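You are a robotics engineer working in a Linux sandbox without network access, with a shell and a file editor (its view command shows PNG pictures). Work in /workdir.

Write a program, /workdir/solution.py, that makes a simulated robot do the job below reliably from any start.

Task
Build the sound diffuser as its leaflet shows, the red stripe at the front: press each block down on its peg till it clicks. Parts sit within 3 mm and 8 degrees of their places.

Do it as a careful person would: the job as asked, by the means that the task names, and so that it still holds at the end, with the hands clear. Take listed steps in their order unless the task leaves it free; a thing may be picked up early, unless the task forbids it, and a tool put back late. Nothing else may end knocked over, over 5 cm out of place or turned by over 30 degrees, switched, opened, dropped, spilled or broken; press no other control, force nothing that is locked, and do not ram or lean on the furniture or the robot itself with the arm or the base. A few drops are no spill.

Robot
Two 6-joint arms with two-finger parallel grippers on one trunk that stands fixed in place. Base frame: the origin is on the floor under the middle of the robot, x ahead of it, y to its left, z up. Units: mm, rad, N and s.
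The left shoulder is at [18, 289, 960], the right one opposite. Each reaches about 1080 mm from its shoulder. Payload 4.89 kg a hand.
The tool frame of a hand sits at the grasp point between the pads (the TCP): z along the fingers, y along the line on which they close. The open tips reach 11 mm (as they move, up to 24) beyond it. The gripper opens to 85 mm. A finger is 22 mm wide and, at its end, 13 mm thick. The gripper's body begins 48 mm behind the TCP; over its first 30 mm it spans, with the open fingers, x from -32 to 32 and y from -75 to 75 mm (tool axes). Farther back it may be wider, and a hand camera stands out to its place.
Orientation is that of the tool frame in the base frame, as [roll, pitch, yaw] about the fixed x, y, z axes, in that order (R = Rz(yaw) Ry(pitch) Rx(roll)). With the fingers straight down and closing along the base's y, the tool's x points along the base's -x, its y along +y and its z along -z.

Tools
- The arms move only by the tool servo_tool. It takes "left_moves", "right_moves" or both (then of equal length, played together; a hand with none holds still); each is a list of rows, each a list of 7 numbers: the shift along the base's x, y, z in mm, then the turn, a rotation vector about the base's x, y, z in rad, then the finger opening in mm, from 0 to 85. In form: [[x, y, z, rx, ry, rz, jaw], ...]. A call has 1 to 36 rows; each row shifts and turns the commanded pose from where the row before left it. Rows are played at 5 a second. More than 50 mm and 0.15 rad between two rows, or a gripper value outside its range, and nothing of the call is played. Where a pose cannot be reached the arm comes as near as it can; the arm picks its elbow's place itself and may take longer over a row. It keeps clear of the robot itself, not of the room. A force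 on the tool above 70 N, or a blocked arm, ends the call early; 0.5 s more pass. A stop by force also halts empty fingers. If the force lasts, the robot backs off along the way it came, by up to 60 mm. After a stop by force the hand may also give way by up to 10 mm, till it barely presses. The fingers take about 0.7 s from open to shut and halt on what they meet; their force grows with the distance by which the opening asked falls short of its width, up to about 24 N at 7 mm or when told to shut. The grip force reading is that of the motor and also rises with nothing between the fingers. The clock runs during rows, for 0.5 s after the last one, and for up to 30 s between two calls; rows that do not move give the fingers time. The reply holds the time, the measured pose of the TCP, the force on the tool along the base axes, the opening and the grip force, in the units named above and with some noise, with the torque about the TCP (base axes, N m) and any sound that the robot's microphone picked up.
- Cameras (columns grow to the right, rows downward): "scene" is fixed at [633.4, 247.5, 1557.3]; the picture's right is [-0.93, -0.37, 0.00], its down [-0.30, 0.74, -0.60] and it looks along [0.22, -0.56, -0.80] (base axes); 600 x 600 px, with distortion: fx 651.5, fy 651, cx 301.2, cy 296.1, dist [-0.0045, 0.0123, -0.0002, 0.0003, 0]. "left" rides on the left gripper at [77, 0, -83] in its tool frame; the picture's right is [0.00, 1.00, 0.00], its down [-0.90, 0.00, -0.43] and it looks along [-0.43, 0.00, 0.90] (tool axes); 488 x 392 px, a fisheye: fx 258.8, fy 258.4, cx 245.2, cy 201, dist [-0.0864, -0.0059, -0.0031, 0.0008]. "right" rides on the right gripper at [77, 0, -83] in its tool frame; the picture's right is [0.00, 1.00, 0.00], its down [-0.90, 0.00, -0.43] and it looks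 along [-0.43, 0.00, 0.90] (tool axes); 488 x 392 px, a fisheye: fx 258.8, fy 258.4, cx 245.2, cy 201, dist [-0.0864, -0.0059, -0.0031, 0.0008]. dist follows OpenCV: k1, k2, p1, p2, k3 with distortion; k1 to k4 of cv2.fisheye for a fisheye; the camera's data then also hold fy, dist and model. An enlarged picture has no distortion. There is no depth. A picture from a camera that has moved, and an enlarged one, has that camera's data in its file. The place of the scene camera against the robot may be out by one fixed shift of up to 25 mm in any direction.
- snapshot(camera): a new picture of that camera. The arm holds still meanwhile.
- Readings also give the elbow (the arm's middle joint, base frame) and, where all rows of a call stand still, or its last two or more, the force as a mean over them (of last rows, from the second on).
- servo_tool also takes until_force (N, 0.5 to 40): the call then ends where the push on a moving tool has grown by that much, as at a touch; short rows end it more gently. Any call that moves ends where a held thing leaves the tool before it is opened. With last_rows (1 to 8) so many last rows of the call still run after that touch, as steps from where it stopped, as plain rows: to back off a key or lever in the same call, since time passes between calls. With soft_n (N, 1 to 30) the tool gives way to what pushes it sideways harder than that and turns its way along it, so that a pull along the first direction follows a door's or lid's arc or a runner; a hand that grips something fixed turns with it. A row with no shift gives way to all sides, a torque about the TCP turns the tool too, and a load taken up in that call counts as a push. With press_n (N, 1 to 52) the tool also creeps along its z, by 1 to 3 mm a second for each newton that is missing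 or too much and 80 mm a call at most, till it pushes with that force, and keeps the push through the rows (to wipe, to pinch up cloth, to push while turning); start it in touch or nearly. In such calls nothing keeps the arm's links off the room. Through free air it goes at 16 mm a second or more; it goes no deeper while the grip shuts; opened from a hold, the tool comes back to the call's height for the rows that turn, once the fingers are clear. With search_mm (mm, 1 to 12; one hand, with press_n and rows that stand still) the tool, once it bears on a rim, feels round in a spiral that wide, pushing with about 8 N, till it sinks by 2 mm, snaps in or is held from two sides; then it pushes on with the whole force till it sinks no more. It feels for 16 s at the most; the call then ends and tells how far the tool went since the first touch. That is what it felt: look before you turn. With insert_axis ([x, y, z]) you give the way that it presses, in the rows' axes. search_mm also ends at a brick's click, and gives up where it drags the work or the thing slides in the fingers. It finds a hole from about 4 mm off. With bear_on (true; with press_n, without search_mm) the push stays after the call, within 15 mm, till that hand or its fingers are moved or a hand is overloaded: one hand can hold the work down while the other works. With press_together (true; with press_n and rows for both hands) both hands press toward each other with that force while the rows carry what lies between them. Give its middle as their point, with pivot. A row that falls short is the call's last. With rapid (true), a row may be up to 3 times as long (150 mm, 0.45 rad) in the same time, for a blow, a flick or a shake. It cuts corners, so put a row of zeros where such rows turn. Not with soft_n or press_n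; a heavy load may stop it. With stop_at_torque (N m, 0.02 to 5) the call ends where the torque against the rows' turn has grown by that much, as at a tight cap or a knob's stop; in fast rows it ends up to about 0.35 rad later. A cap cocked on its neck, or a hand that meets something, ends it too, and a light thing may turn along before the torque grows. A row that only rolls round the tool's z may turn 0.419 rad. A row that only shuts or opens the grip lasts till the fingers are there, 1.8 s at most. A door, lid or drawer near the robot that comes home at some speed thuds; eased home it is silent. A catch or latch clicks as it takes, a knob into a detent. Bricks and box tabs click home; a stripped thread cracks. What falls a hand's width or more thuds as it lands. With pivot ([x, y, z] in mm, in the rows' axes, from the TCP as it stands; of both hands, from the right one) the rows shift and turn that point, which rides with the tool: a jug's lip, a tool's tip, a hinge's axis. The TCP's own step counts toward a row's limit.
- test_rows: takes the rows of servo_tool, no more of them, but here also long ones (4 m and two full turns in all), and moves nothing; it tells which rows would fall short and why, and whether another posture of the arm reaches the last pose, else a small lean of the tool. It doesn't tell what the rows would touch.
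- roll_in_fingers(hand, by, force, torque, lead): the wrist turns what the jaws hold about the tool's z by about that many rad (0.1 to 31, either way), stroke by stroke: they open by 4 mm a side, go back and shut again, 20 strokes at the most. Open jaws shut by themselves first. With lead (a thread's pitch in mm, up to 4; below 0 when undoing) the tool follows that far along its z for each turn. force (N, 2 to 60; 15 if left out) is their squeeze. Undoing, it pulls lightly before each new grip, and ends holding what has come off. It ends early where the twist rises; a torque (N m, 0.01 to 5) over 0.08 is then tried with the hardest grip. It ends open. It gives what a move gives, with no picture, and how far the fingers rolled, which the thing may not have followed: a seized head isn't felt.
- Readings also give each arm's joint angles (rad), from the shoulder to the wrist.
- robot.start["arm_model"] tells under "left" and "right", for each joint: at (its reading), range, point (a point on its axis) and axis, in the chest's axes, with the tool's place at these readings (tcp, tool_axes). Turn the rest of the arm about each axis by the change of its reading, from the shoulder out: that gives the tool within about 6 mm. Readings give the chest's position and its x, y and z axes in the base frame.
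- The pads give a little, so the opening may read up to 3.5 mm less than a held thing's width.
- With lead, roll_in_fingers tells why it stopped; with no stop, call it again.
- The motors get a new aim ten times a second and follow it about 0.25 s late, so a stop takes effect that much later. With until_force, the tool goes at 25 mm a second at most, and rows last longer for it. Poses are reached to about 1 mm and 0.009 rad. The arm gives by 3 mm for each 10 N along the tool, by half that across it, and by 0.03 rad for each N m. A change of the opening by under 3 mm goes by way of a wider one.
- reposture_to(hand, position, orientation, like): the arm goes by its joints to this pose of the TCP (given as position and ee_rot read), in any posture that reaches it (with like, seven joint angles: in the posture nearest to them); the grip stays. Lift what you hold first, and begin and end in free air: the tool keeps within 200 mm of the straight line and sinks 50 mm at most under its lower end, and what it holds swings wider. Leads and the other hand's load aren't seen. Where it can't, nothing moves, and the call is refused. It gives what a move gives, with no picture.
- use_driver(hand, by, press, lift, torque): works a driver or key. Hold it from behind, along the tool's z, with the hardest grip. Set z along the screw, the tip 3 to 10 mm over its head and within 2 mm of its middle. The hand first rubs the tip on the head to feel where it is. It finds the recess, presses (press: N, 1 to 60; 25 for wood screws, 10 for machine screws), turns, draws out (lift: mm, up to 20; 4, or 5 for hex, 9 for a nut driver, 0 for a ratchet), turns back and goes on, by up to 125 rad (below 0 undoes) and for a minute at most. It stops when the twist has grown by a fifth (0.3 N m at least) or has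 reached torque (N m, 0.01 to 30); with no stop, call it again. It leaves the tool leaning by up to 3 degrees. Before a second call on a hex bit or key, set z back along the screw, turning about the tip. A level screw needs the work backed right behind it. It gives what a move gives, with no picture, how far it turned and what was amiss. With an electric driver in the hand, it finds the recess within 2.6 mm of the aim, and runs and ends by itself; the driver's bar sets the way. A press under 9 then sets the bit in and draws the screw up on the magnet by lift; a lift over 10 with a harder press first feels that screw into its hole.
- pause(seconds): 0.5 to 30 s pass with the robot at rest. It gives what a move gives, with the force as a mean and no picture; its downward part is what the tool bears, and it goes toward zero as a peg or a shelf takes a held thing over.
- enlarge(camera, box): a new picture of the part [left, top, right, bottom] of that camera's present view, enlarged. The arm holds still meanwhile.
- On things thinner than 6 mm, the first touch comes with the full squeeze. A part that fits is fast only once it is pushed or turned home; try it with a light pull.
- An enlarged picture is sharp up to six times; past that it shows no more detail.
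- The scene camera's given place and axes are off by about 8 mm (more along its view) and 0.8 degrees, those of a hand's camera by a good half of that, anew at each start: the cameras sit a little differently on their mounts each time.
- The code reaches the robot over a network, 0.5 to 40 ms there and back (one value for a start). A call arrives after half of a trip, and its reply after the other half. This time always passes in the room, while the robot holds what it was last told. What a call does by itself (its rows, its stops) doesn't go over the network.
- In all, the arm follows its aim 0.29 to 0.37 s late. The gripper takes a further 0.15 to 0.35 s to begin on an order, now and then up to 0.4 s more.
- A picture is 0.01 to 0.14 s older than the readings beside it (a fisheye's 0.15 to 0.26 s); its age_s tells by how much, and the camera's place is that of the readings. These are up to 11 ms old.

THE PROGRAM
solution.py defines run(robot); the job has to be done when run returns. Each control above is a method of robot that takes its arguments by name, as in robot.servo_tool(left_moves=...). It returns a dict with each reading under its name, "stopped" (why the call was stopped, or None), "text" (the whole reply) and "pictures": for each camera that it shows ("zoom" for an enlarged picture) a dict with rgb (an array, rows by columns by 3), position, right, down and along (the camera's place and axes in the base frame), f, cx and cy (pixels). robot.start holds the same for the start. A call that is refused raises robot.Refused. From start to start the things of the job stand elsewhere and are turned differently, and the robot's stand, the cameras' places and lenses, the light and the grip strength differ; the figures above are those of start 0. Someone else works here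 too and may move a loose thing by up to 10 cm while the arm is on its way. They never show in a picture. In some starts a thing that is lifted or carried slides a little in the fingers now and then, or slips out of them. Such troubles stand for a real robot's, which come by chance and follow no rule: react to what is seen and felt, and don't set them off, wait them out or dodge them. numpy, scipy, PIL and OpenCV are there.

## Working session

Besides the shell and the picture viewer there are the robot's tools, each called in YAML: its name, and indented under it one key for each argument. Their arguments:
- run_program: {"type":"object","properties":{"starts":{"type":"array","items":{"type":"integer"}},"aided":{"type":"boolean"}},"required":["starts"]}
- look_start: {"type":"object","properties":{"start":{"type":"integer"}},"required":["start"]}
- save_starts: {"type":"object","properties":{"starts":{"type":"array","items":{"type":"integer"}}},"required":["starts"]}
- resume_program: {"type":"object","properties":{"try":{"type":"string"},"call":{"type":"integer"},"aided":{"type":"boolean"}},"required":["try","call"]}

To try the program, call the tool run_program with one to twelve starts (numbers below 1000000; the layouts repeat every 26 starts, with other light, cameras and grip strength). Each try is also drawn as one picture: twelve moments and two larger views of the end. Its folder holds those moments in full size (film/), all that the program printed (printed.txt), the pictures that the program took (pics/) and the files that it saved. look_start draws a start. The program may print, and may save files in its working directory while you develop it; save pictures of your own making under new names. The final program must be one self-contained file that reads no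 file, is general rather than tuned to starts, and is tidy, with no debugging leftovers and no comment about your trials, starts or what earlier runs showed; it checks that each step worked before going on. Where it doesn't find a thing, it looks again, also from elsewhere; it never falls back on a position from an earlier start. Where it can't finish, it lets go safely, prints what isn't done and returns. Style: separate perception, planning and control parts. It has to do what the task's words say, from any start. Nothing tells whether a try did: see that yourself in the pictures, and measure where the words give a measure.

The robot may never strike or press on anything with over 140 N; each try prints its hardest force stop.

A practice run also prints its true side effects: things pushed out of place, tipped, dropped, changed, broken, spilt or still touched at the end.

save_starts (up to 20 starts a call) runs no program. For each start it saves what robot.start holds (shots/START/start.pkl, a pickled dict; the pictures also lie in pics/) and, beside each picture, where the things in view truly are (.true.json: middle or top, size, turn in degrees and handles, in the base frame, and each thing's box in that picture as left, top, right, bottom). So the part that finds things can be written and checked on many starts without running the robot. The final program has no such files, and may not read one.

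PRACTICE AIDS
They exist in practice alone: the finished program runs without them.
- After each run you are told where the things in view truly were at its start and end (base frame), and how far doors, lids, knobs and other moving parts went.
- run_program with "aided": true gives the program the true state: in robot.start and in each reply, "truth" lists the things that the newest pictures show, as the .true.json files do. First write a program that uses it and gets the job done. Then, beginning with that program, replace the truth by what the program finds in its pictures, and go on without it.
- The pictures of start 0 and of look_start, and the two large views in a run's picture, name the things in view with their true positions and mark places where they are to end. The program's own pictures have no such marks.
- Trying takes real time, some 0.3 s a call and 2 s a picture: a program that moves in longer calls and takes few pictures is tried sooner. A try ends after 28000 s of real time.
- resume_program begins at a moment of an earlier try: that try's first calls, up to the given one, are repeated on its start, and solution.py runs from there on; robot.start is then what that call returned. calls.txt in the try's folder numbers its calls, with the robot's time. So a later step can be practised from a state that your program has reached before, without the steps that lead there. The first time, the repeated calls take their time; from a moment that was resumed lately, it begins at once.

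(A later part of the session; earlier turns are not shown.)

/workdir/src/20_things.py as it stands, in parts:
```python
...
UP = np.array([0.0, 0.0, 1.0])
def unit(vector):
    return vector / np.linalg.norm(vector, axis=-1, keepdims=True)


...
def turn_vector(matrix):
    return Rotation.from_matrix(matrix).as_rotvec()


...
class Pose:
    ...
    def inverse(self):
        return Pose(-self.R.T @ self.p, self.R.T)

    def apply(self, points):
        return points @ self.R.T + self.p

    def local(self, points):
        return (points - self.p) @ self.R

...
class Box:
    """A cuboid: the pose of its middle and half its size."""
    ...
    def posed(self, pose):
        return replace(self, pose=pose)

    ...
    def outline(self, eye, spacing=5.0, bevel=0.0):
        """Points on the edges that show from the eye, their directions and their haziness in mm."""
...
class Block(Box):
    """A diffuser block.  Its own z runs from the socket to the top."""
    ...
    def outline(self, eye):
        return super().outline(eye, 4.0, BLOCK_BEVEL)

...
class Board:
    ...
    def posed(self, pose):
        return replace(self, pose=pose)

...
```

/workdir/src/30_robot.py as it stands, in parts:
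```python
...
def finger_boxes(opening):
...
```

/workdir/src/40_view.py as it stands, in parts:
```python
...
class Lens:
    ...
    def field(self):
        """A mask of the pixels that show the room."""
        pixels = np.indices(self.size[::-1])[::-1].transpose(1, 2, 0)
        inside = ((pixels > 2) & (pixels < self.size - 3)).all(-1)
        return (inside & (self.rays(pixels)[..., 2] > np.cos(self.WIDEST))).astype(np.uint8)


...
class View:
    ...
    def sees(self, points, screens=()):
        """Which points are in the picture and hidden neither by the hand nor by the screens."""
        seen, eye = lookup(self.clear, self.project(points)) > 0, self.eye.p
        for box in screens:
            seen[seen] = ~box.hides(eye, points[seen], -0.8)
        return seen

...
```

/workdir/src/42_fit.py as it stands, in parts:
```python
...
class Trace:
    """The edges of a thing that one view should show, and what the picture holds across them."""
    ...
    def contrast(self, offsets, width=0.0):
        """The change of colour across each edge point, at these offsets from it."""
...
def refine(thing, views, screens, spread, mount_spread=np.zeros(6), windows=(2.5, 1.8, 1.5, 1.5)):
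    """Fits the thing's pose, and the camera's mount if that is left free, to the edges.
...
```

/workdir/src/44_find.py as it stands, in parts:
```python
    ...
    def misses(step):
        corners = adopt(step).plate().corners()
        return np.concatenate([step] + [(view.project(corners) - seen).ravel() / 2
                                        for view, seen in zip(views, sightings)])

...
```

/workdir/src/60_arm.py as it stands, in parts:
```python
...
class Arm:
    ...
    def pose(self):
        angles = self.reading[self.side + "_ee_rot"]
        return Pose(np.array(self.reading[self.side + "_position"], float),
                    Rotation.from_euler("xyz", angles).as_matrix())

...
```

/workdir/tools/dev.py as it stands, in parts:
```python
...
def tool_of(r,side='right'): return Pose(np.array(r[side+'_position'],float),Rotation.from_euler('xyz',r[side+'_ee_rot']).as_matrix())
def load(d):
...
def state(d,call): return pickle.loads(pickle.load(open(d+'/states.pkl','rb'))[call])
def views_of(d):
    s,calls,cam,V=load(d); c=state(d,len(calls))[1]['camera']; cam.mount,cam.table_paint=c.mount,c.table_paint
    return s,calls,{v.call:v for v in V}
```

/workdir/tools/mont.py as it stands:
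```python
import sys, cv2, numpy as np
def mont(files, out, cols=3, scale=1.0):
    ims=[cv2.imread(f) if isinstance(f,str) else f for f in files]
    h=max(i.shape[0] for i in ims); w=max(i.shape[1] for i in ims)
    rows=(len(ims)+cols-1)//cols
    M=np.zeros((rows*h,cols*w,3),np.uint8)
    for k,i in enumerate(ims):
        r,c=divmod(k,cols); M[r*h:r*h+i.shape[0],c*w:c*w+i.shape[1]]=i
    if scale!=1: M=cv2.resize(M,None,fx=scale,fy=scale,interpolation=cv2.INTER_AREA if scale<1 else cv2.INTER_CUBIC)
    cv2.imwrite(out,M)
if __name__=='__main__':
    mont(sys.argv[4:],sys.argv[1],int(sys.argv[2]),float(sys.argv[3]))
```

View /workdir/view/a.png

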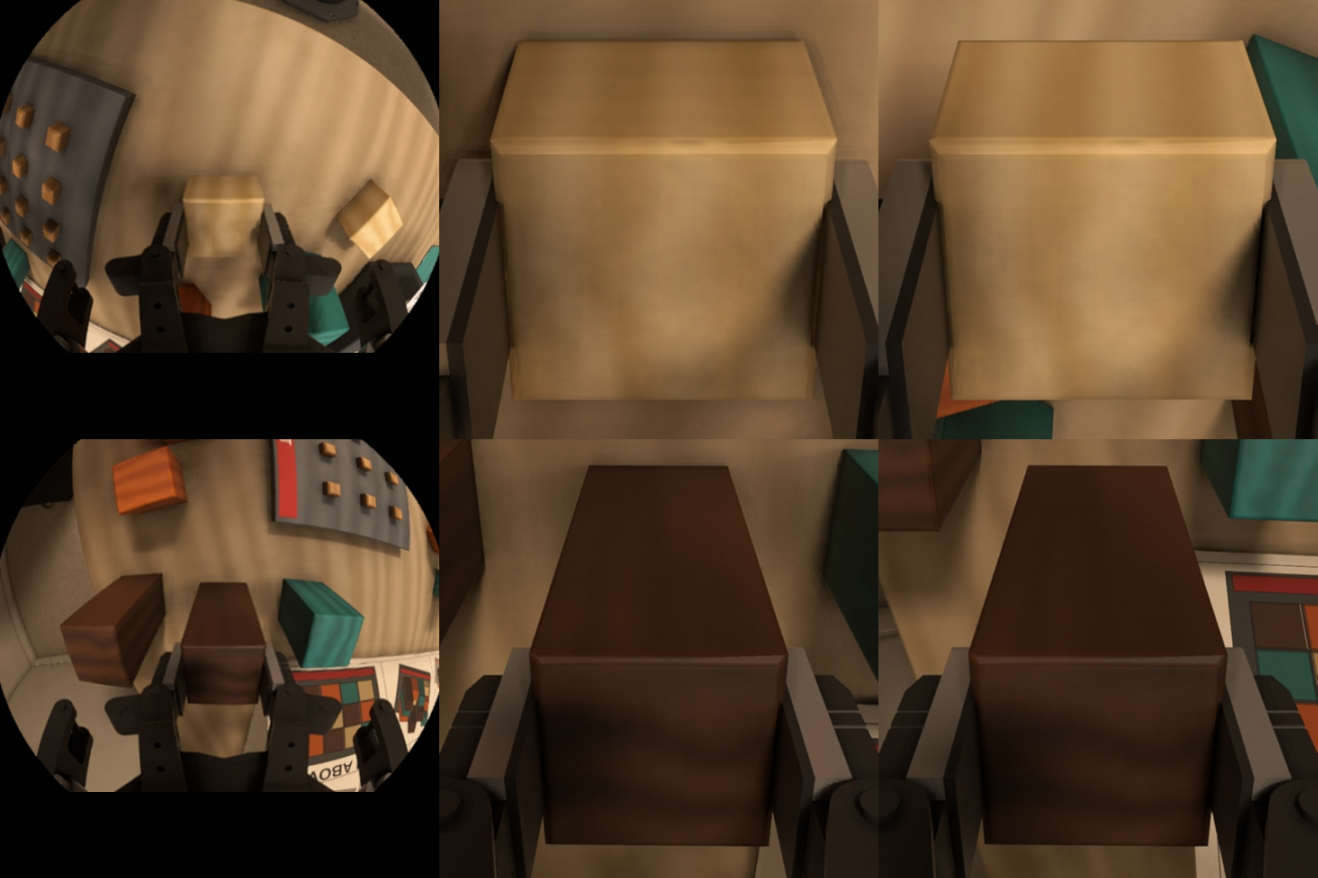

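```bash
cd /workdir && cat > exp/t5.py <<'EOF'
exec(open('/workdir/tools/dev.py').read())
d='runs/015_start2'; s,calls,V=views_of(d)
def outline2(self,eye,spacing,top,side):
    eye, axes = self.pose.local(eye), np.eye(3)
    rows = [np.zeros((0, 8))]
    n=0
    for axis, first, second in itertools.product(range(3), (-1, 1), (-1, 1)):
        a, b = first * axes[axis - 1], second * axes[axis - 2]
        corner = (a + b) * self.half
        bevel=top if corner[2]>0 else side
        over_a, over_b = (eye - corner) @ a, (eye - corner) @ b
        if max(over_a, over_b) <= 0: continue
        cs=[corner-bevel*a,corner-bevel*b] if min(over_a, over_b) > 0 else [corner - bevel * (a if (over_a > over_b) == (over_a + over_b > 0) else b)]
        length = self.half[axis] - 2.5
        ticks = np.linspace(-length, length, int(2 * length / spacing) + 1)
        for c in cs:
            rows.append(np.array([*c, *axes[axis], 0,n]) + ticks[:, None] * np.eye(8)[axis]); n+=1
    rows = np.vstack(rows); self.rows=rows
    return self.pose.apply(rows[:, :3]), rows[:, 3:6] @ self.pose.R.T, rows[:, 6]
Block.outline=lambda self,eye:outline2(self,eye,2.0,1.2,0.0)
import matplotlib; matplotlib.use('Agg'); import matplotlib.pyplot as plt
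fig,ax=plt.subplots(5,6,figsize=(18,12))
for j,(g,c) in enumerate([(28,29),(28,31),(45,46),(45,48),(62,63)]):
    v=V[c]; load=state(d,c)[0]['load']; v.clear=v.lens.field()
    blk=load.posed(v.tool@load.pose)
    hand=[Box(v.tool@b.pose,b.half+2.3) for b in finger_boxes(40)]
    P,_,_=blk.outline(v.eye.p); seen=v.sees(P,[blk,*hand]); ids=blk.rows[seen,7]; loc=blk.rows[seen,:3]
    t=Trace(v,blk,hand); off=np.linspace(-3,3,121); C=t.contrast(off)
    k=0
    for i in np.unique(ids):
        m=ids==i
        if m.sum()<6: continue
        sign=np.sign((t.across[m].mean(0))@(t.points[m].mean(0)-blk.pose.p))
        for part in np.array_split(np.where(m)[0],3): ax[j,k].plot(off*sign,C[part].mean(0))
        ax[j,k].set_title('%d %s'%(c,loc[m].mean(0).round(1))); ax[j,k].grid(); k+=1
        if k==6: break
plt.tight_layout(); plt.savefig('view/a.png',dpi=70)
EOF
python3 exp/t5.py
```

```text
Traceback (most recent call last):
  File "/workdir/exp/t5.py", line 21, in <module>
    import matplotlib; matplotlib.use('Agg'); import matplotlib.pyplot as plt
    ^^^^^^^^^^^^^^^^^
ModuleNotFoundError: No module named 'matplotlib'
```

View /workdir/view/a.png

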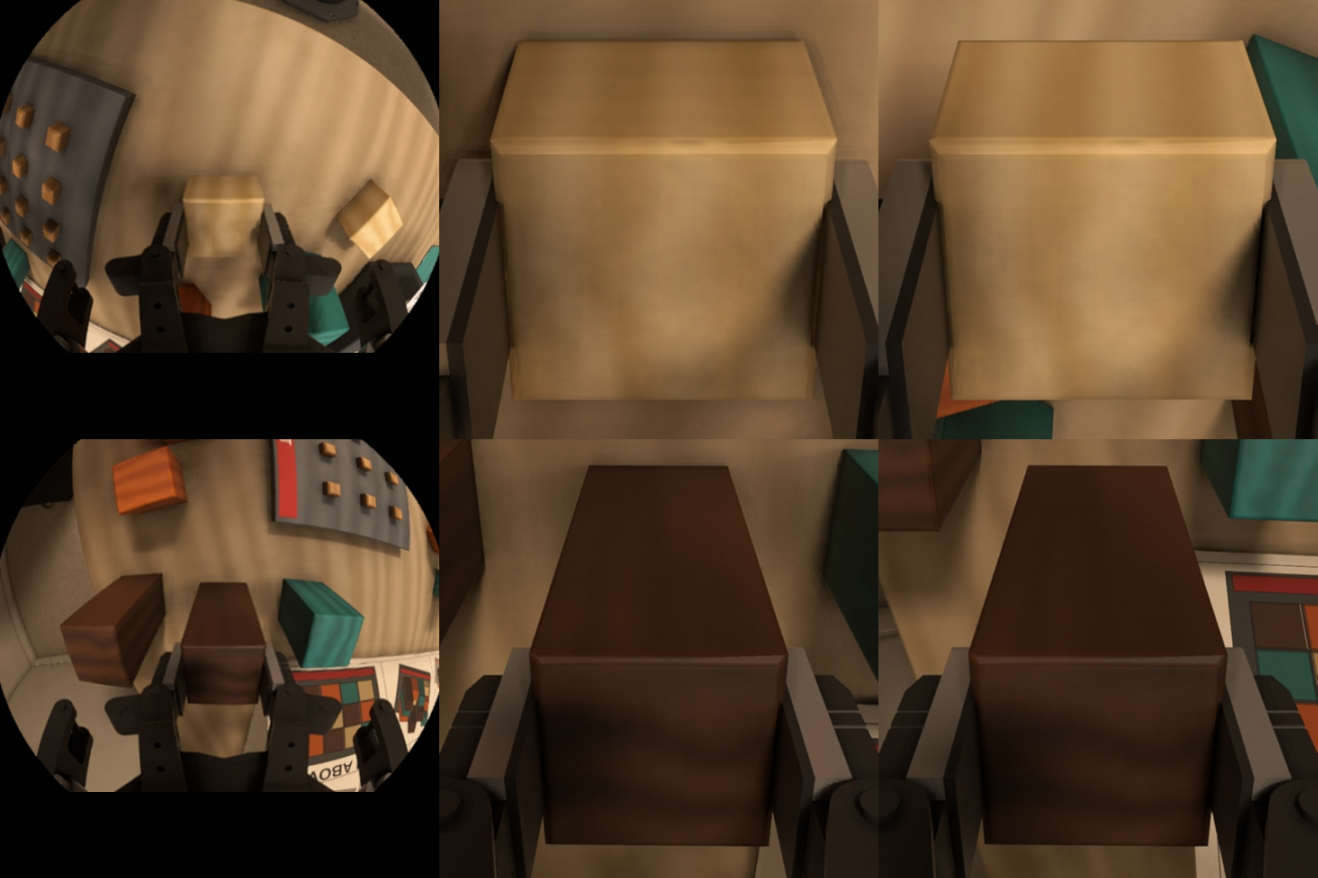

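```bash
cd /workdir && python3 - <<'EOF'
import re
s=open('exp/t5.py').read()
s=s[:s.index('import matplotlib')]+'''
for j,c in enumerate([29,31,33,46,48,50,63]):
    v=V[c]; load=state(d,c)[0]['load']; v.clear=v.lens.field()
    blk=load.posed(v.tool@load.pose)
    hand=[Box(v.tool@b.pose,b.half+2.3) for b in finger_boxes(40)]
    for it,b2 in enumerate([blk,refine(blk,[v],hand,np.array([3,1,3,.01,.1,.01]),windows=(1.5,1.0,.7,.5,.4,.4))]):
        P,_,_=b2.outline(v.eye.p); seen=v.sees(P,[b2,*hand]); ids=b2.rows[seen,7]; loc=b2.rows[seen,:3]
        t=Trace(v,b2,hand); off=np.linspace(-1.2,1.2,121); C=t.contrast(off); out=[]
        for i in np.unique(ids):
            m=ids==i
            if m.sum()<6: continue
            sign=np.sign((t.across[m].mean(0))@(t.points[m].mean(0)-b2.pose.p))
            pr=[C[part].mean(0) for part in np.array_split(np.where(m)[0],2)]
            out.append('%s:%s'%(loc[m].mean(0).round(0).astype(int),','.join('%.2f(%.2f)'%(off[p.argmax()]*sign,p.max()) for p in pr)))
        if it: print(c,' '.join(out))
    ch=blk.pose.inverse()@b2.pose; print('   change',ch.p,turn_vector(ch.R)*1e3,'socket',ch.apply(-UP*blk.half[2])+UP*blk.half[2])
'''
open('exp/t5.py','w').write(s)
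EOF
python3 exp/t5.py
```

```text
29 [-20   0 -15]:-0.62(0.33),-0.62(0.36) [-19   0  15]:-0.02(0.20),0.00(0.18) [-20   0  14]:0.30(0.13),0.32(0.13) [19  0 15]:-0.00(0.26),-0.02(0.18) [-20 -20   0]:0.06(0.74),0.04(0.74) [-20  20   0]:0.02(0.35),0.02(0.32)
   change [0.15 0.21 0.94] [-3.92 -4.51 -1.43] socket [0.22 0.15 0.94]
31 [-20   0 -15]:-0.44(0.33),-0.70(0.26) [-19   0  15]:-0.30(0.16),-0.30(0.14) [-20   0  14]:0.02(0.15),0.00(0.16) [20  0 14]:-0.00(0.62),-0.00(0.28) [-20 -20   0]:0.04(0.30),-0.04(0.15) [-20  20   0]:0.00(1.16),-0.04(1.35)
   change [-0.04  0.21  1.04] [ -4.12 -13.25  -0.75] socket [0.16 0.15 1.04]
33 [-20   0 -15]:0.00(0.40),0.00(0.40) [-19   0  15]:-0.34(0.08),-0.34(0.10) [-20   0  14]:0.02(0.26),0.00(0.25) [20  0 14]:-0.00(0.29),0.02(0.33) [-20 -20   0]:0.04(0.25),-0.04(1.19) [-20  20   0]:0.02(0.22),-0.10(0.22)
   change [ 0.81 -0.09  0.11] [ -5.77 -25.24  -1.26] socket [ 1.19 -0.17  0.11]
46 [-20   0 -52]:-0.14(0.69),-0.06(0.62) [-19   0  52]:-0.04(0.23),-0.30(0.25) [-20   0  51]:1.20(0.10),1.20(0.29) [19  0 52]:1.02(1.06),1.02(0.90) [-20 -20   0]:0.12(0.65),-0.04(0.78) [-20  20   0]:0.14(0.62),-0.08(0.64)
   change [ 1.03  0.25 -0.36] [  7.98 -10.77  -8.27] socket [ 1.59  0.66 -0.36]
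48 [-20   0 -52]:-0.04(0.98),-0.04(0.79) [-19   0  52]:-0.00(0.25),-0.18(0.29) [-20   0  51]:1.20(0.10),1.20(0.16) [19  0 52]:0.90(0.96),1.08(0.84) [-20 -20   0]:0.06(1.10),-0.02(0.98) [-20  20   0]:0.24(0.68),-0.18(0.64)
   change [ 1.02  0.3  -0.27] [  5.83 -12.68  -2.57] socket [ 1.68  0.6  -0.27]
50 [-20   0 -52]:-0.02(1.41),-0.08(1.12) [-19   0  52]:0.70(0.15),-0.96(0.20) [-20   0  51]:0.70(0.17),0.68(0.25) [19  0 52]:0.14(1.37),0.32(1.29) [-20 -20   0]:0.04(1.44),-0.04(0.99) [-20  20   0]:0.08(1.41),-0.02(1.20)
   change [1.05 0.34 0.55] [ 8.26 -6.56  0.74] socket [1.4  0.77 0.55]
63 [-20   0 -28]:-0.58(0.41),-0.58(0.40) [-19   0  28]:1.20(0.09),0.00(0.15) [-20   0  26]:0.00(0.38),0.00(0.32) [19  0 28]:-0.00(0.62),-0.00(0.50) [-20 -20   0]:-0.00(0.83),-0.00(0.85) [-20  20   0]:-0.02(0.50),0.00(0.54)
   change [-0.33 -0.29  0.94] [  1.39   0.67 -11.  ] socket [-0.35 -0.25  0.94]
```

```bash
cd /workdir && python3 - <<'EOF'
s=open('exp/t5.py').read()
s=s[:s.index('for j,c in')]+'''
Block.outline=lambda self,eye:outline2(self,eye,2.0,0.0,0.0)
for j,c in enumerate([29,31,33,46,48,50,63]):
    v=V[c]; load=state(d,c)[0]['load']; v.clear=v.lens.field()
    blk=load.posed(v.tool@load.pose); b2=blk
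    hand=[Box(v.tool@b.pose,b.half+2.3) for b in finger_boxes(40)]
    P,_,_=b2.outline(v.eye.p); seen=v.sees(P,[b2,*hand]); ids=b2.rows[seen,7]; loc=b2.rows[seen,:3]
    t=Trace(v,b2,hand); off=np.linspace(-3,3,301); C=t.contrast(off); out=[]; done=set()
    print(c,blk.pose.local(v.eye.p))
    for i in np.unique(ids):
        m=ids==i; key=tuple(loc[m].mean(0).round(0).astype(int).tolist())
        if m.sum()<6 or key in done: continue
        done.add(key)
        sign=np.sign((t.across[m].mean(0))@(t.points[m].mean(0)-b2.pose.p))
        o=[]
        for part in np.array_split(np.where(m)[0],3):
            p=C[part].mean(0); k=[k for k in range(8,293) if p[k]==p[k-8:k+9].max() and p[k]>.25*p.max()]
            o.append(' '.join('%.2f(%.1f)'%(off[q]*sign,p[q]) for q in k))
        print('   ',key,' | '.join(o))
'''
open('exp/t5.py','w').write(s)
EOF
python3 exp/t5.py
```

```text
29 [-77.22  -0.75 111.92]
    (-20, 0, -15) -1.18(0.3) -0.66(0.1) 0.36(0.1) | -1.18(0.3) -0.66(0.1) | -1.16(0.3) -0.66(0.2) 0.38(0.1)
    (-20, 0, 15) -1.56(0.2) -0.52(0.1) 0.40(0.1) | -1.54(0.2) -0.92(0.1) -0.50(0.1) 0.42(0.1) | -1.54(0.2) -0.18(0.1) 0.42(0.1)
    (20, 0, 15) -0.06(0.3) | -0.08(0.3) | 1.14(0.0) -0.20(0.1)
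    (-20, -20, 0) 0.32(0.4) -0.18(0.9) | -0.18(1.5) | -0.24(1.1)
    (-20, 20, 0) 0.14(0.3) 1.84(0.1) | 0.18(0.3) | 0.26(0.3)
31 [-77.22  -0.75 111.92]
    (-20, 0, -15) -1.32(0.2) -0.94(0.3) | -1.30(0.2) -0.92(0.3) | -1.18(0.3) -0.92(0.2)
    (-20, 0, 15) -1.56(0.2) -0.52(0.1) 0.40(0.1) | -1.54(0.2) -0.50(0.1) 0.42(0.2) | -1.54(0.2) -0.82(0.0) -0.18(0.1) 0.42(0.2)
    (20, 0, 15) -0.04(1.0) | -0.08(0.1) -0.52(0.1) | -0.10(0.3)
    (-20, -20, 0) -0.18(0.3) -0.62(0.1) | -0.22(0.2) -0.58(0.1) | -0.26(0.1) -0.60(0.1)
    (-20, 20, 0) 0.16(0.8) | 0.20(0.9) | 0.26(0.9)
33 [-77.22  -0.75 111.92]
    (-20, 0, -15) -1.30(0.3) -0.92(0.4) | -1.30(0.3) -0.92(0.3) | -1.28(0.2) -0.90(0.4)
    (-20, 0, 15) -1.56(0.1) -0.52(0.1) 0.40(0.2) | -1.54(0.1) -0.50(0.1) 0.40(0.2) | -1.52(0.1) -0.08(0.1) 0.42(0.2)
    (20, 0, 15) 2.54(0.1) -0.06(0.3) | 1.72(0.1) 0.74(0.1) -0.08(0.3) | -0.12(0.3)
    (-20, -20, 0) -0.18(0.2) -0.74(0.1) | -0.22(0.5) -0.82(0.2) | -0.24(1.8)
    (-20, 20, 0) -0.44(0.2) 0.12(0.3) | -0.40(0.2) 0.18(0.2) | -0.30(0.2) 0.20(0.1)
46 [-75.48  -0.94 142.95]
    (-20, 0, -52) -1.22(0.5) | -1.50(0.5) | -1.56(0.5)
    (-20, 0, 52) 2.36(0.1) 1.82(0.2) 0.98(0.3) 0.04(0.1) | 2.42(0.1) 1.86(0.3) 1.06(0.3) 0.20(0.1) | 2.02(0.3) 0.94(0.5)
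    (20, 0, 52) 0.20(1.2) | 0.38(0.9) | 0.56(1.0)
    (-20, -20, 0) -0.90(0.5) | -0.64(0.5) | -0.34(0.6)
    (-20, 20, 0) 0.22(0.6) | 0.02(0.5) | -0.24(0.6)
48 [-75.48  -0.94 142.95]
    (-20, 0, -52) -1.44(0.6) | -1.50(0.7) | -1.56(0.6)
    (-20, 0, 52) 1.82(0.3) 0.96(0.3) 0.04(0.1) | 2.40(0.1) 1.84(0.3) 1.04(0.4) 0.22(0.1) | 1.92(0.3) 0.94(0.5)
    (20, 0, 52) 0.22(1.1) | 0.38(0.8) | 0.56(1.0)
    (-20, -20, 0) -0.92(0.7) | -0.64(0.7) | -0.36(0.7)
    (-20, 20, 0) 0.22(0.7) | 0.02(0.4) | -0.28(0.7)
50 [-75.48  -0.94 142.95]
    (-20, 0, -52) -1.44(0.9) | -1.50(0.9) | -1.56(0.9)
    (-20, 0, 52) 2.38(0.1) 1.96(0.1) 0.84(0.2) 0.16(0.1) | 2.54(0.2) 1.84(0.1) 1.02(0.2) 0.34(0.1) | 2.58(0.2) 1.90(0.1) 0.82(0.3) 0.38(0.1)
    (20, 0, 52) 0.22(1.6) | 0.38(1.3) | 0.56(1.3)
    (-20, -20, 0) -0.92(0.8) | -0.64(0.7) | 2.72(0.2) 2.28(0.3) 1.88(0.2) 1.46(0.2) 1.10(0.2) -0.36(0.8)
    (-20, 20, 0) 0.22(1.5) | 0.00(1.2) | -0.26(0.8)
63 [-77.78  -1.05 117.77]
    (-20, 0, -28) -0.52(0.4) 1.44(0.2) 2.12(0.1) | -0.62(0.4) 1.32(0.2) | -1.72(0.1) -0.72(0.4) 1.16(0.1)
    (-20, 0, 28) 0.50(0.4) | -1.42(0.1) -0.14(0.1) 0.38(0.3) 0.80(0.1) | -1.40(0.2) 0.28(0.3) 0.68(0.1)
    (20, 0, 28) -0.42(0.8) | -0.34(0.4) | -0.26(0.4)
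    (-20, -20, 0) 0.90(0.2) 0.22(0.7) | 0.22(0.7) | 0.26(0.7)
    (-20, 20, 0) 0.00(0.5) | -0.06(0.5) | -0.04(0.5)
```

```bash
cd /workdir && cat > exp/t6.py <<'EOF'
exec(open('/workdir/tools/dev.py').read())
d='runs/015_start2'; s,calls,V=views_of(d)
R_=[1.5,1.5,1.5]
def outline2(self,eye,spacing=2.0):
    eye, axes = self.pose.local(eye), np.eye(3)
    rows = [np.zeros((0, 7))]
    for axis, first, second in itertools.product(range(3), (-1, 1), (-1, 1)):
        a, b = first * axes[axis - 1], second * axes[axis - 2]
        corner = (a + b) * self.half
        r=R_[0] if corner[2]>0 else R_[1] if corner[2]==0 else R_[2]
        over_a, over_b = (eye - corner) @ a, (eye - corner) @ b
        if max(over_a, over_b) <= 0: continue
        if min(over_a, over_b) > 0: c,h=corner-.29*r*(a+b),1.0
        else: c,h=corner-r*(a+b)+r*unit(abs(over_b)*a+abs(over_a)*b),0.0
        length = self.half[axis] - 2.5
        ticks = np.linspace(-length, length, int(2 * length / spacing) + 1)
        rows.append(np.array([*c, *axes[axis], h]) + ticks[:, None] * np.eye(7)[axis])
    rows = np.vstack(rows); self.rows=rows
    return self.pose.apply(rows[:, :3]), rows[:, 3:6] @ self.pose.R.T, rows[:, 6]
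Block.outline=outline2
for hyp in ([1.5,1.5,1.5],[1.5,0,0],[1.5,0,1.5]):
  R_[:]=hyp; print(hyp)
  for j,c in enumerate([29,31,33,46,48,50,63]):
    v=V[c]; load=state(d,c)[0]['load']; v.clear=v.lens.field()
    blk=load.posed(v.tool@load.pose)
    hand=[Box(v.tool@b.pose,b.half+2.3) for b in finger_boxes(40)]
    b2=blk
    for k in range(3): b2=refine(b2,[v],hand,np.array([3,1,3,.01,.1,.01]),windows=(2,1.5,1.0,.7))
    ch=blk.pose.inverse()@b2.pose; t=Trace(v,b2,hand); m,tr=t.misses(.7)
    print('  ',c,'change',ch.p,turn_vector(ch.R)*1e3,'socket',ch.apply(-UP*blk.half[2])+UP*blk.half[2],'res %.2f'%np.abs(m[t.haze==0]).mean(),'tilt',turn_vector((tool_of(calls[{29:28,46:45,63:62}.get(c,c)-1][2]) if 0 else v.tool).R@load.pose.R)[:2]*1e3)
EOF
python3 exp/t6.py
```

```text
[1.5, 1.5, 1.5]
   29 change [-1.09  0.23  1.73] [ -3.94 -23.48   1.73] socket [-0.74  0.17  1.73] res 0.12 tilt [-0. -0.]
   31 change [-0.15  0.68  0.73] [  7.09 -48.01   6.26] socket [0.57 0.78 0.75] res 0.13 tilt [-0. -0.]
   33 change [-0.08  0.01  0.69] [ -0.55 -38.98   1.47] socket [ 0.5 -0.   0.7] res 0.08 tilt [-1.04  0.71]
   46 change [-0.09  0.25  1.83] [  9.11 -12.19  -8.31] socket [0.56 0.73 1.83] res 0.10 tilt [-0.  0.]
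   48 change [-0.07  0.19  1.84] [  7.3  -12.48  -9.97] socket [0.59 0.57 1.84] res 0.10 tilt [-0.  0.]
   50 change [-0.08  0.31  1.89] [ 11.22 -14.71  -3.5 ] socket [0.69 0.9  1.9 ] res 0.10 tilt [ 2.03 -6.55]
   63 change [-1.07 -0.05  1.58] [  9.53 -31.41  -6.06] socket [-0.21  0.2   1.59] res 0.11 tilt [0. 0.]
[1.5, 0, 0]
   29 change [0.08 0.22 0.65] [-4.06 -3.81  0.7 ] socket [0.14 0.16 0.65] res 0.10 tilt [-0. -0.]
   31 change [ 0.82  0.56 -0.22] [  2.51 -42.33   2.95] socket [ 1.46  0.6  -0.21] res 0.14 tilt [-0. -0.]
   33 change [ 0.96 -0.07 -0.32] [ -1.67 -28.97   1.19] socket [ 1.4  -0.09 -0.31] res 0.05 tilt [-1.04  0.71]
   46 change [0.97 0.22 0.64] [ 8.2  -5.66 -9.22] socket [1.27 0.65 0.65] res 0.06 tilt [-0.  0.]
   48 change [1.   0.23 0.65] [ 8.33 -5.85 -8.58] socket [1.3  0.66 0.65] res 0.06 tilt [-0.  0.]
   50 change [1.05 0.27 0.58] [ 8.62 -6.31 -4.98] socket [1.38 0.72 0.58] res 0.06 tilt [ 2.03 -6.55]
   63 change [-0.11 -0.27  0.65] [  1.93 -24.24 -10.08] socket [ 0.55 -0.22  0.66] res 0.08 tilt [0. 0.]
[1.5, 0, 1.5]
   29 change [0.77 0.28 0.2 ] [-1.29 32.71  0.69] socket [0.28 0.26 0.21] res 0.12 tilt [-0. -0.]
   31 change [0.25 0.23 0.65] [-7.31 20.67 -2.33] socket [-0.06  0.12  0.65] res 0.08 tilt [-0. -0.]
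   33 change [0.22 0.17 0.55] [-1.26  1.23  1.56] socket [0.2  0.15 0.55] res 0.07 tilt [-1.04  0.71]
   46 change [0.9  0.23 0.57] [ 8.29 -1.41 -8.36] socket [0.97 0.66 0.57] res 0.04 tilt [-0.  0.]
   48 change [0.91 0.25 0.58] [ 8.43 -1.68 -6.82] socket [1.   0.69 0.58] res 0.04 tilt [-0.  0.]
   50 change [0.95 0.28 0.52] [ 8.3  -1.81 -4.61] socket [1.05 0.71 0.53] res 0.04 tilt [ 2.03 -6.55]
   63 change [-0.26 -0.29  0.68] [  1.1   -7.6  -11.86] socket [-0.05 -0.26  0.68] res 0.04 tilt [0. 0.]
```

```bash
cd /workdir && python3 - <<'EOF'
s=open('exp/t6.py').read()
s=s.replace("else: c,h=corner-r*(a+b)+r*unit(abs(over_b)*a+abs(over_a)*b),0.0","else: c,h=corner - r * (a if (over_a > over_b) == (over_a + over_b > 0) else b), 0.0")
s=s.replace("c,h=corner-.29*r*(a+b),1.0","c,h=corner-.5*r*(a+b),1.0").replace("([1.5,1.5,1.5],[1.5,0,0],[1.5,0,1.5])","([1.5,0,1.5],[1.2,0,1.2],[1.0,0,1.0],[1.5,0,1.0])").replace("[29,31,33,46,48,50,63]","[29,31,33,46,50,63]").replace(",'tilt',turn_vector((tool_of(calls[{29:28,46:45,63:62}.get(c,c)-1][2]) if 0 else v.tool).R@load.pose.R)[:2]*1e3","")
open('exp/t7.py','w').write(s)
EOF
python3 exp/t7.py; python3 - <<'EOF'
import cv2,sys
sys.path.insert(0,'/workdir/tools')
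from mont import mont
im=cv2.imread('/workdir/runs/015_start2/pics/039_zoom.png'); im2=cv2.imread('/workdir/runs/015_start2/pics/079_zoom.png')
f=lambda i:cv2.resize(i,None,fx=6,fy=6,interpolation=cv2.INTER_CUBIC)
mont([f(im[25:85,380:450]),f(im[130:190,395:465]),f(im[400:460,380:450]),f(im2[20:80,350:420]),f(im2[160:220,395:465]),f(im2[410:470,370:440])],'/workdir/view/a.png',3)
EOF
```

```text
[1.5, 0, 1.5]
   29 change [-0.01  0.19  1.37] [-5.91  1.46 -1.81] socket [-0.03  0.1   1.37] res 0.02
   31 change [-0.04  0.17  1.42] [-6.21  3.54 -3.92] socket [-0.09  0.08  1.42] res 0.08
   33 change [-0.61  0.24  1.74] [ -4.36 -34.2   -0.75] socket [-0.1   0.17  1.75] res 0.11
   46 change [0.87 0.24 1.06] [ 8.51  1.46 -7.14] socket [0.79 0.69 1.07] res 0.05
   50 change [0.94 0.27 0.99] [ 8.36  1.44 -4.66] socket [0.86 0.71 0.99] res 0.04
   63 change [-0.33 -0.3   1.19] [  0.33   3.72 -11.89] socket [-0.43 -0.29  1.19] res 0.02
[1.2, 0, 1.2]
   29 change [0.24 0.24 0.8 ] [ -2.63 -18.27   0.13] socket [0.52 0.2  0.8 ] res 0.06
   31 change [0.01 0.18 1.07] [-6.06  1.31 -3.92] socket [-0.01  0.09  1.07] res 0.06
   33 change [-0.02  0.18  1.07] [-4.93 -1.39 -1.32] socket [-0.    0.11  1.07] res 0.08
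   46 change [0.91 0.23 0.8 ] [ 8.38 -0.38 -7.89] socket [0.93 0.67 0.8 ] res 0.04
   50 change [0.96 0.28 0.75] [ 8.32 -0.91 -4.58] socket [1.01 0.71 0.76] res 0.04
   63 change [-0.29 -0.28  0.94] [  1.05  -4.44 -11.37] socket [-0.16 -0.26  0.94] res 0.02
[1.0, 0, 1.0]
   29 change [0.82 0.38 0.15] [ 1.49 17.1   3.14] socket [0.56 0.4  0.15] res 0.12
   31 change [0.24 0.25 0.7 ] [-6.58  4.14 -1.39] socket [0.17 0.15 0.7 ] res 0.08
   33 change [0.21 0.13 0.6 ] [ -4.68 -11.41  -1.43] socket [0.38 0.06 0.6 ] res 0.07
   46 change [0.91 0.23 0.67] [ 8.35 -1.97 -8.25] socket [1.02 0.67 0.67] res 0.04
   50 change [0.97 0.28 0.62] [ 8.31 -2.54 -4.43] socket [1.11 0.72 0.62] res 0.04
   63 change [-0.22 -0.28  0.74] [  1.28  -9.16 -11.42] socket [ 0.03 -0.24  0.74] res 0.03
[1.5, 0, 1.0]
   29 change [0.18 0.22 1.21] [-4.23 -9.66 -0.78] socket [0.32 0.15 1.21] res 0.05
   31 change [0.01 0.14 1.38] [-7.33  3.23 -6.25] socket [-0.03  0.03  1.38] res 0.05
   33 change [-0.08  0.2   1.4 ] [-4.84 -3.55 -0.53] socket [-0.03  0.13  1.4 ] res 0.09
   46 change [0.89 0.24 1.1 ] [ 8.67 -0.44 -7.48] socket [0.92 0.69 1.1 ] res 0.04
   50 change [0.96 0.27 1.03] [ 8.47 -0.45 -4.72] socket [0.99 0.71 1.03] res 0.04
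   63 change [-0.29 -0.29  1.22] [  1.15  -3.23 -11.26] socket [-0.21 -0.26  1.22] res 0.02
```

View /workdir/view/a.png

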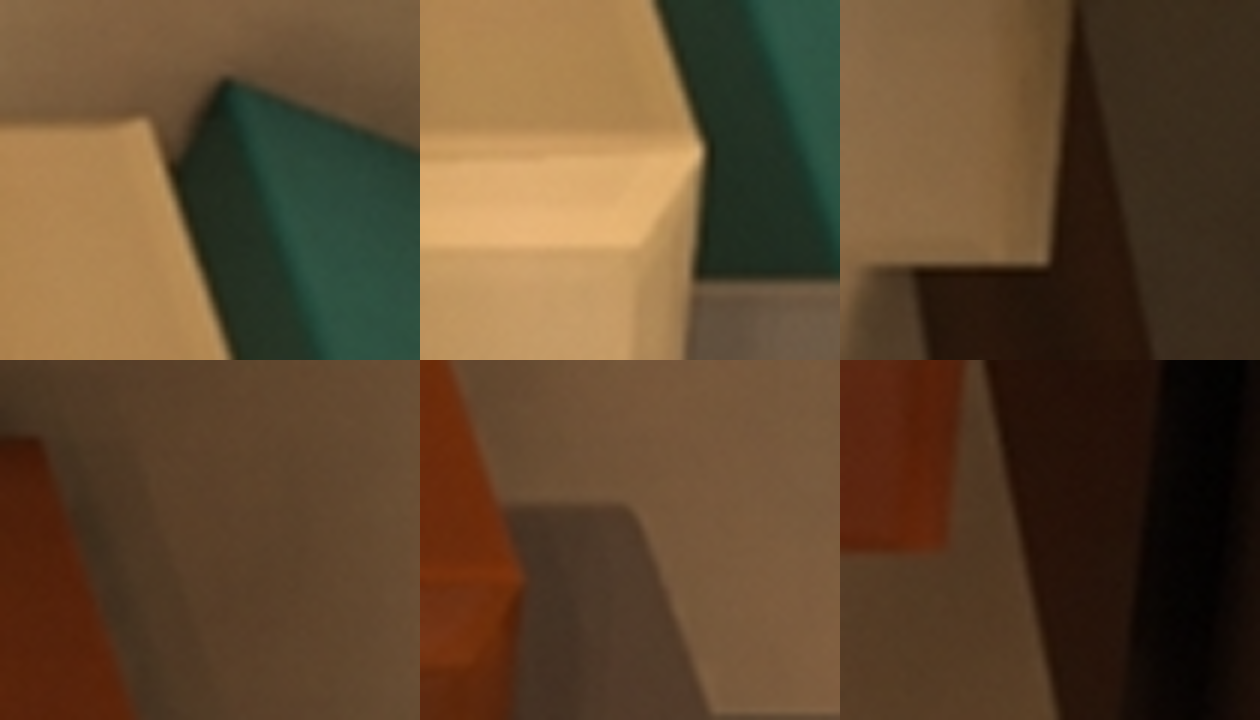

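```bash
cd /workdir && for n in 7 14; do grep -v "^\[[0-9]*\]     [a-z]* \[" runs/014_start$n/log.txt | grep -v home | cut -c1-190; ls runs/014_start$n/pics | grep png | tail -12 | tr '\n' ' '; echo; done
```

```text
[21] board [ 945.96 -318.13  759.05] 176.30718436256606 [ 75.52  -2.89 -77.25] Match(edges=np.float64(0.8560807174631176), paint=np.float64(0.967220227948769), sight=1740)
[21] found 12 [834.17  75.11 778.55] [1105.7  -483.02  741.05] pattern
[23] take cream [ 729.12 -505.4   756.05] [ 0.19 -0.31  0.  ] Match(edges=np.float64(0.9217309258288919), paint=np.float64(0.9983081379947749), sight=59) lean 0.00 58.0 (1, 2)
[28]   gripped 40.1 [ 0.34 -1.1  -0.42] [3.6  1.99 7.89] Match(edges=np.float64(0.7814814992905373), paint=np.float64(0.9977842085103714), sight=35)
[30]   held [-0.8   0.3   0.84] [-0.06 59.   -0.02] Match(edges=np.float64(0.9714285714285714), paint=np.float64(0.9969008438461263), sight=35) board [-0.15 -0.43  0.  ] -1.7 Match(edges=np.
[32]   held [-0.25  0.08  0.22] [ -0.02 -25.14   0.02] Match(edges=np.float64(1.0), paint=np.float64(0.9980682228367628), sight=35) board [-0.49 -0.18  0.  ] 1.7 Match(edges=np.float64(0.898
[33]   held [ 0.26  0.08 -0.04] [ 0.03 17.06  0.  ] Match(edges=np.float64(1.0), paint=np.float64(0.9979362312797058), sight=35) board [0.28 0.27 0.  ] 1.2 Match(edges=np.float64(0.881918819
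[38] heard snap
[38] stopped stopped in row 20 (right hand): the force on the tool changed by as much as was asked; the commanded pose now  [0.  0.6 0.6]
[38]   down -6.0 False [ 0.35 -0.19  1.03] [ 0.2   8.92 -4.39] [0.  0.6 0.6]
[42] take cream [ 697.86 -143.3   756.05] [ 0.16 -0.76  0.  ] Match(edges=np.float64(0.9763487879849845), paint=np.float64(0.9917126889254263), sight=59) lean 0.20 58.0 (2, 1)
[47]   gripped 40.5 [ 0.42 -1.01 -0.73] [ -5.37  -8.08 -30.58] Match(edges=np.float64(0.876726503840045), paint=np.float64(0.9985700304348774), sight=34)
[49]   held [-2.37 -0.1  -8.22] [-0.41 83.92  0.37] Match(edges=np.float64(0.9385471170617116), paint=np.float64(0.9983598709432174), sight=37) board [-0.15 -0.31  0.  ] -3.7 Match(edges=np.
[51]   held [ 1.18 -0.18 -0.72] [-0.65 -2.95  0.51] Match(edges=np.float64(0.918918918918919), paint=np.float64(0.9990091125838175), sight=37) board [-0.23  0.19  0.  ] 0.1 Match(edges=np.fl
[52]   held [-0.06  0.03  0.33] [-0.6  -0.21  0.32] Match(edges=np.float64(0.918918918918919), paint=np.float64(0.9989364948398658), sight=37) board [0.37 0.4  0.  ] 0.9 Match(edges=np.float
[57]   down 26.0 True [ 0.76 -0.2  25.11] [ 3.48 -3.35  7.08] [ 0.9  0.7 -0.7]
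[58]   down 16.0 True [ 0.46 -0.3  16.21] [ 3.48 -3.35  7.08] [ 0.9 -0.6 -0.5]
[59] stopped stopped in row 11 (right hand): the force on the tool changed by as much as was asked; the commanded pose now  [-1.2 -0.5  0.8]
[59]   down -6.0 False [-0.84  0.2  12.11] [ 1.62 -1.28  6.54] [-1.2 -0.5  0.8]
[59] TROUBLE no click
[60] real 204 cpu 47
026_zoom.png 029_right.png 035_right.png 038_right.png 040_right.png 041_zoom.png 053_right.png 059_right.png 062_right.png 064_right.png 065_zoom.png 075_right.png 
[21] board [ 821.62 -319.41  759.18] 175.8012326169383 [ 75.9    4.11 -82.2 ] Match(edges=np.float64(0.8660030153002604), paint=np.float64(0.9540236054788783), sight=1728)
[21] found 12 [785.16  24.64 778.68] [ 999.95 -366.23  741.18] pattern
[23] take cream [ 684.52 -189.98  756.18] [ 0.45 -0.62  0.  ] Match(edges=np.float64(0.9229958736269319), paint=np.float64(0.9885694630379618), sight=59) lean 0.00 58.0 (1, 2)
[27] TROUBLE the fingers did not close on a block
[39] stock 12 0 [ 821.54 -320.04  759.18]
[41] take cream [ 661.63 -105.14  756.18] [-0.62 -1.14  0.  ] Match(edges=np.float64(0.8177492793844119), paint=np.float64(0.989483722435304), sight=59) lean 0.00 58.0 (1, 2)
[46]   gripped 39.8 [ 0.9  -1.18  0.71] [-1.61  3.99 -7.91] Match(edges=np.float64(0.8012638427524102), paint=np.float64(0.9953441135071809), sight=33)
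[48]   held [-0.12  0.05  0.35] [-0.06 46.83  0.07] Match(edges=np.float64(0.9469495781677304), paint=np.float64(0.9945903265262087), sight=31) board [-0.27 -0.25  0.  ] -0.9 Match(edges=np.
[50]   held [-0.14  0.13  0.09] [ -0.15 -24.78   0.04] Match(edges=np.float64(1.0), paint=np.float64(0.9957157523549862), sight=32) board [-0.24 -0.03  0.  ] 1.1 Match(edges=np.float64(0.876
[51]   held [ 0.1  -0.    0.27] [-0.19 15.53  0.19] Match(edges=np.float64(1.0), paint=np.float64(0.9958774854498441), sight=32) board [0.19 0.27 0.  ] 1.9 Match(edges=np.float64(0.851950652
[55] heard snap
[55] stopped stopped in row 19 (right hand): the force on the tool changed by as much as was asked; the commanded pose now  [0.8 0.1 2. ]
[55]   down -6.0 False [0.46 0.16 1.07] [-0.38 11.63  5.98] [0.8 0.1 2. ]
[59] take cream [ 631.19 -459.89  756.18] [-0.74 -0.38  0.  ] Match(edges=np.float64(0.894427330166333), paint=np.float64(0.9954244871226181), sight=59) lean 0.00 58.0 (2, 1)
[64]   gripped 40.2 [-0.27 -0.64 -0.58] [ 1.58  3.01 -8.12] Match(edges=np.float64(0.8817184274306609), paint=np.float64(0.9931973650749872), sight=35)
[66]   held [-0.98 -0.11  2.3 ] [ 0.31 29.99 -0.13] Match(edges=np.float64(0.8823529411764706), paint=np.float64(0.9896112816834309), sight=34) board [0.17 0.27 0.  ] -1.4 Match(edges=np.flo
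[68]   held [ 0.8  -0.01 -1.67] [ 0.06 16.44 -0.06] Match(edges=np.float64(0.984669044585455), paint=np.float64(0.9952681647479673), sight=35) board [-0.15  0.16  0.  ] 2.7 Match(edges=np.fl
[69]   held [ 0.14  0.04 -0.08] [ 0.09  2.01 -0.11] Match(edges=np.float64(0.9905788876719417), paint=np.float64(0.996374776772402), sight=35) board [0.33 0.39 0.  ] 1.8 Match(edges=np.float
[74]   down 26.0 True [-0.36 -0.17 25.43] [-4.04  1.67  5.85] [0.1 0.4 0.2]
[75]   down 16.0 True [ 0.24  0.23 16.23] [-4.04  1.67  5.85] [-0.5 -0.3 -1.2]
[76] stopped stopped in row 12 (right hand): the force on the tool changed by as much as was asked; the commanded pose now  [-0.6  0.3 -0.2]
[76]   down -6.0 False [-0.36  0.43 11.03] [-6.03  1.79  5.75] [-0.6  0.3 -0.2]
[76] TROUBLE no click
[77] real 292 cpu 77
048_right.png 051_right.png 057_right.png 059_right.png 062_right.png 063_zoom.png 073_right.png 079_right.png 081_right.png 083_right.png 084_zoom.png 093_right.png 
```

```bash
cd /workdir && P=runs/014_start7/pics; Q=runs/014_start14/pics; ls $Q | grep png | tr '\n' ' '; python3 tools/mont.py view/a.png 3 0.9 $P/059_right.png $P/062_right.png $P/065_zoom.png $Q/029_right.png $Q/083_right.png $Q/084_zoom.png; python3 - <<'EOF'
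import pickle
s,c=pickle.load(open('/workdir/runs/014_start14/rec.pkl','rb'))
for i in range(22,28):
    n,kw,r=c[i]; print(i+1,n,r.get('right_position'),r.get('right_opening'),r.get('right_grasp_force'),r.get('time_s'),[(t['name'],t['centre']) for t in r.get('truth',[]) if 'cream' in t['name']])
EOF
```

```text
000_left.png 000_right.png 000_scene.png 004_right.png 006_right.png 008_right.png 011_right.png 013_right.png 016_right.png 019_zoom.png 021_zoom.png 024_zoom.png 026_zoom.png 029_right.png 037_right.png 039_right.png 041_right.png 044_right.png 046_right.png 048_right.png 051_right.png 057_right.png 059_right.png 062_right.png 063_zoom.png 073_right.png 079_right.png 081_right.png 083_right.png 084_zoom.png 093_right.png 23 snapshot None None None None [('cream diffuser block', [685.0, -189.0, 755.0]), ('cream diffuser block', [632.0, -459.0, 755.0]), ('cream diffuser block', [752.0, -120.0, 755.0])]
24 servo_tool [685.3, -189.5, 883.7] 58.6 0.0 68.9 [('cream diffuser block', [685.0, -189.0, 755.0]), ('cream diffuser block', [632.0, -459.0, 755.0]), ('cream diffuser block', [752.0, -120.0, 755.0])]
25 servo_tool [685.2, -189.9, 778.7] 58.6 0.1 74.1 [('cream diffuser block', [662.0, -104.0, 755.0]), ('cream diffuser block', [632.0, -459.0, 755.0]), ('cream diffuser block', [752.0, -120.0, 755.0])]
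26 servo_tool [685.0, -189.8, 778.7] 58.6 0.1 75.3 [('cream diffuser block', [662.0, -104.0, 755.0]), ('cream diffuser block', [632.0, -459.0, 755.0]), ('cream diffuser block', [752.0, -120.0, 755.0])]
27 servo_tool [685.0, -189.7, 778.7] 0.0 31.3 77.6 [('cream diffuser block', [662.0, -104.0, 755.0]), ('cream diffuser block', [632.0, -459.0, 755.0]), ('cream diffuser block', [752.0, -120.0, 755.0])]
28 servo_tool [775.0, -492.2, 998.8] 85.0 0.1 81.0 [('cream diffuser block', [662.0, -104.0, 755.0]), ('cream diffuser block', [632.0, -459.0, 755.0]), ('cream diffuser block', [752.0, -120.0, 755.0])]
```

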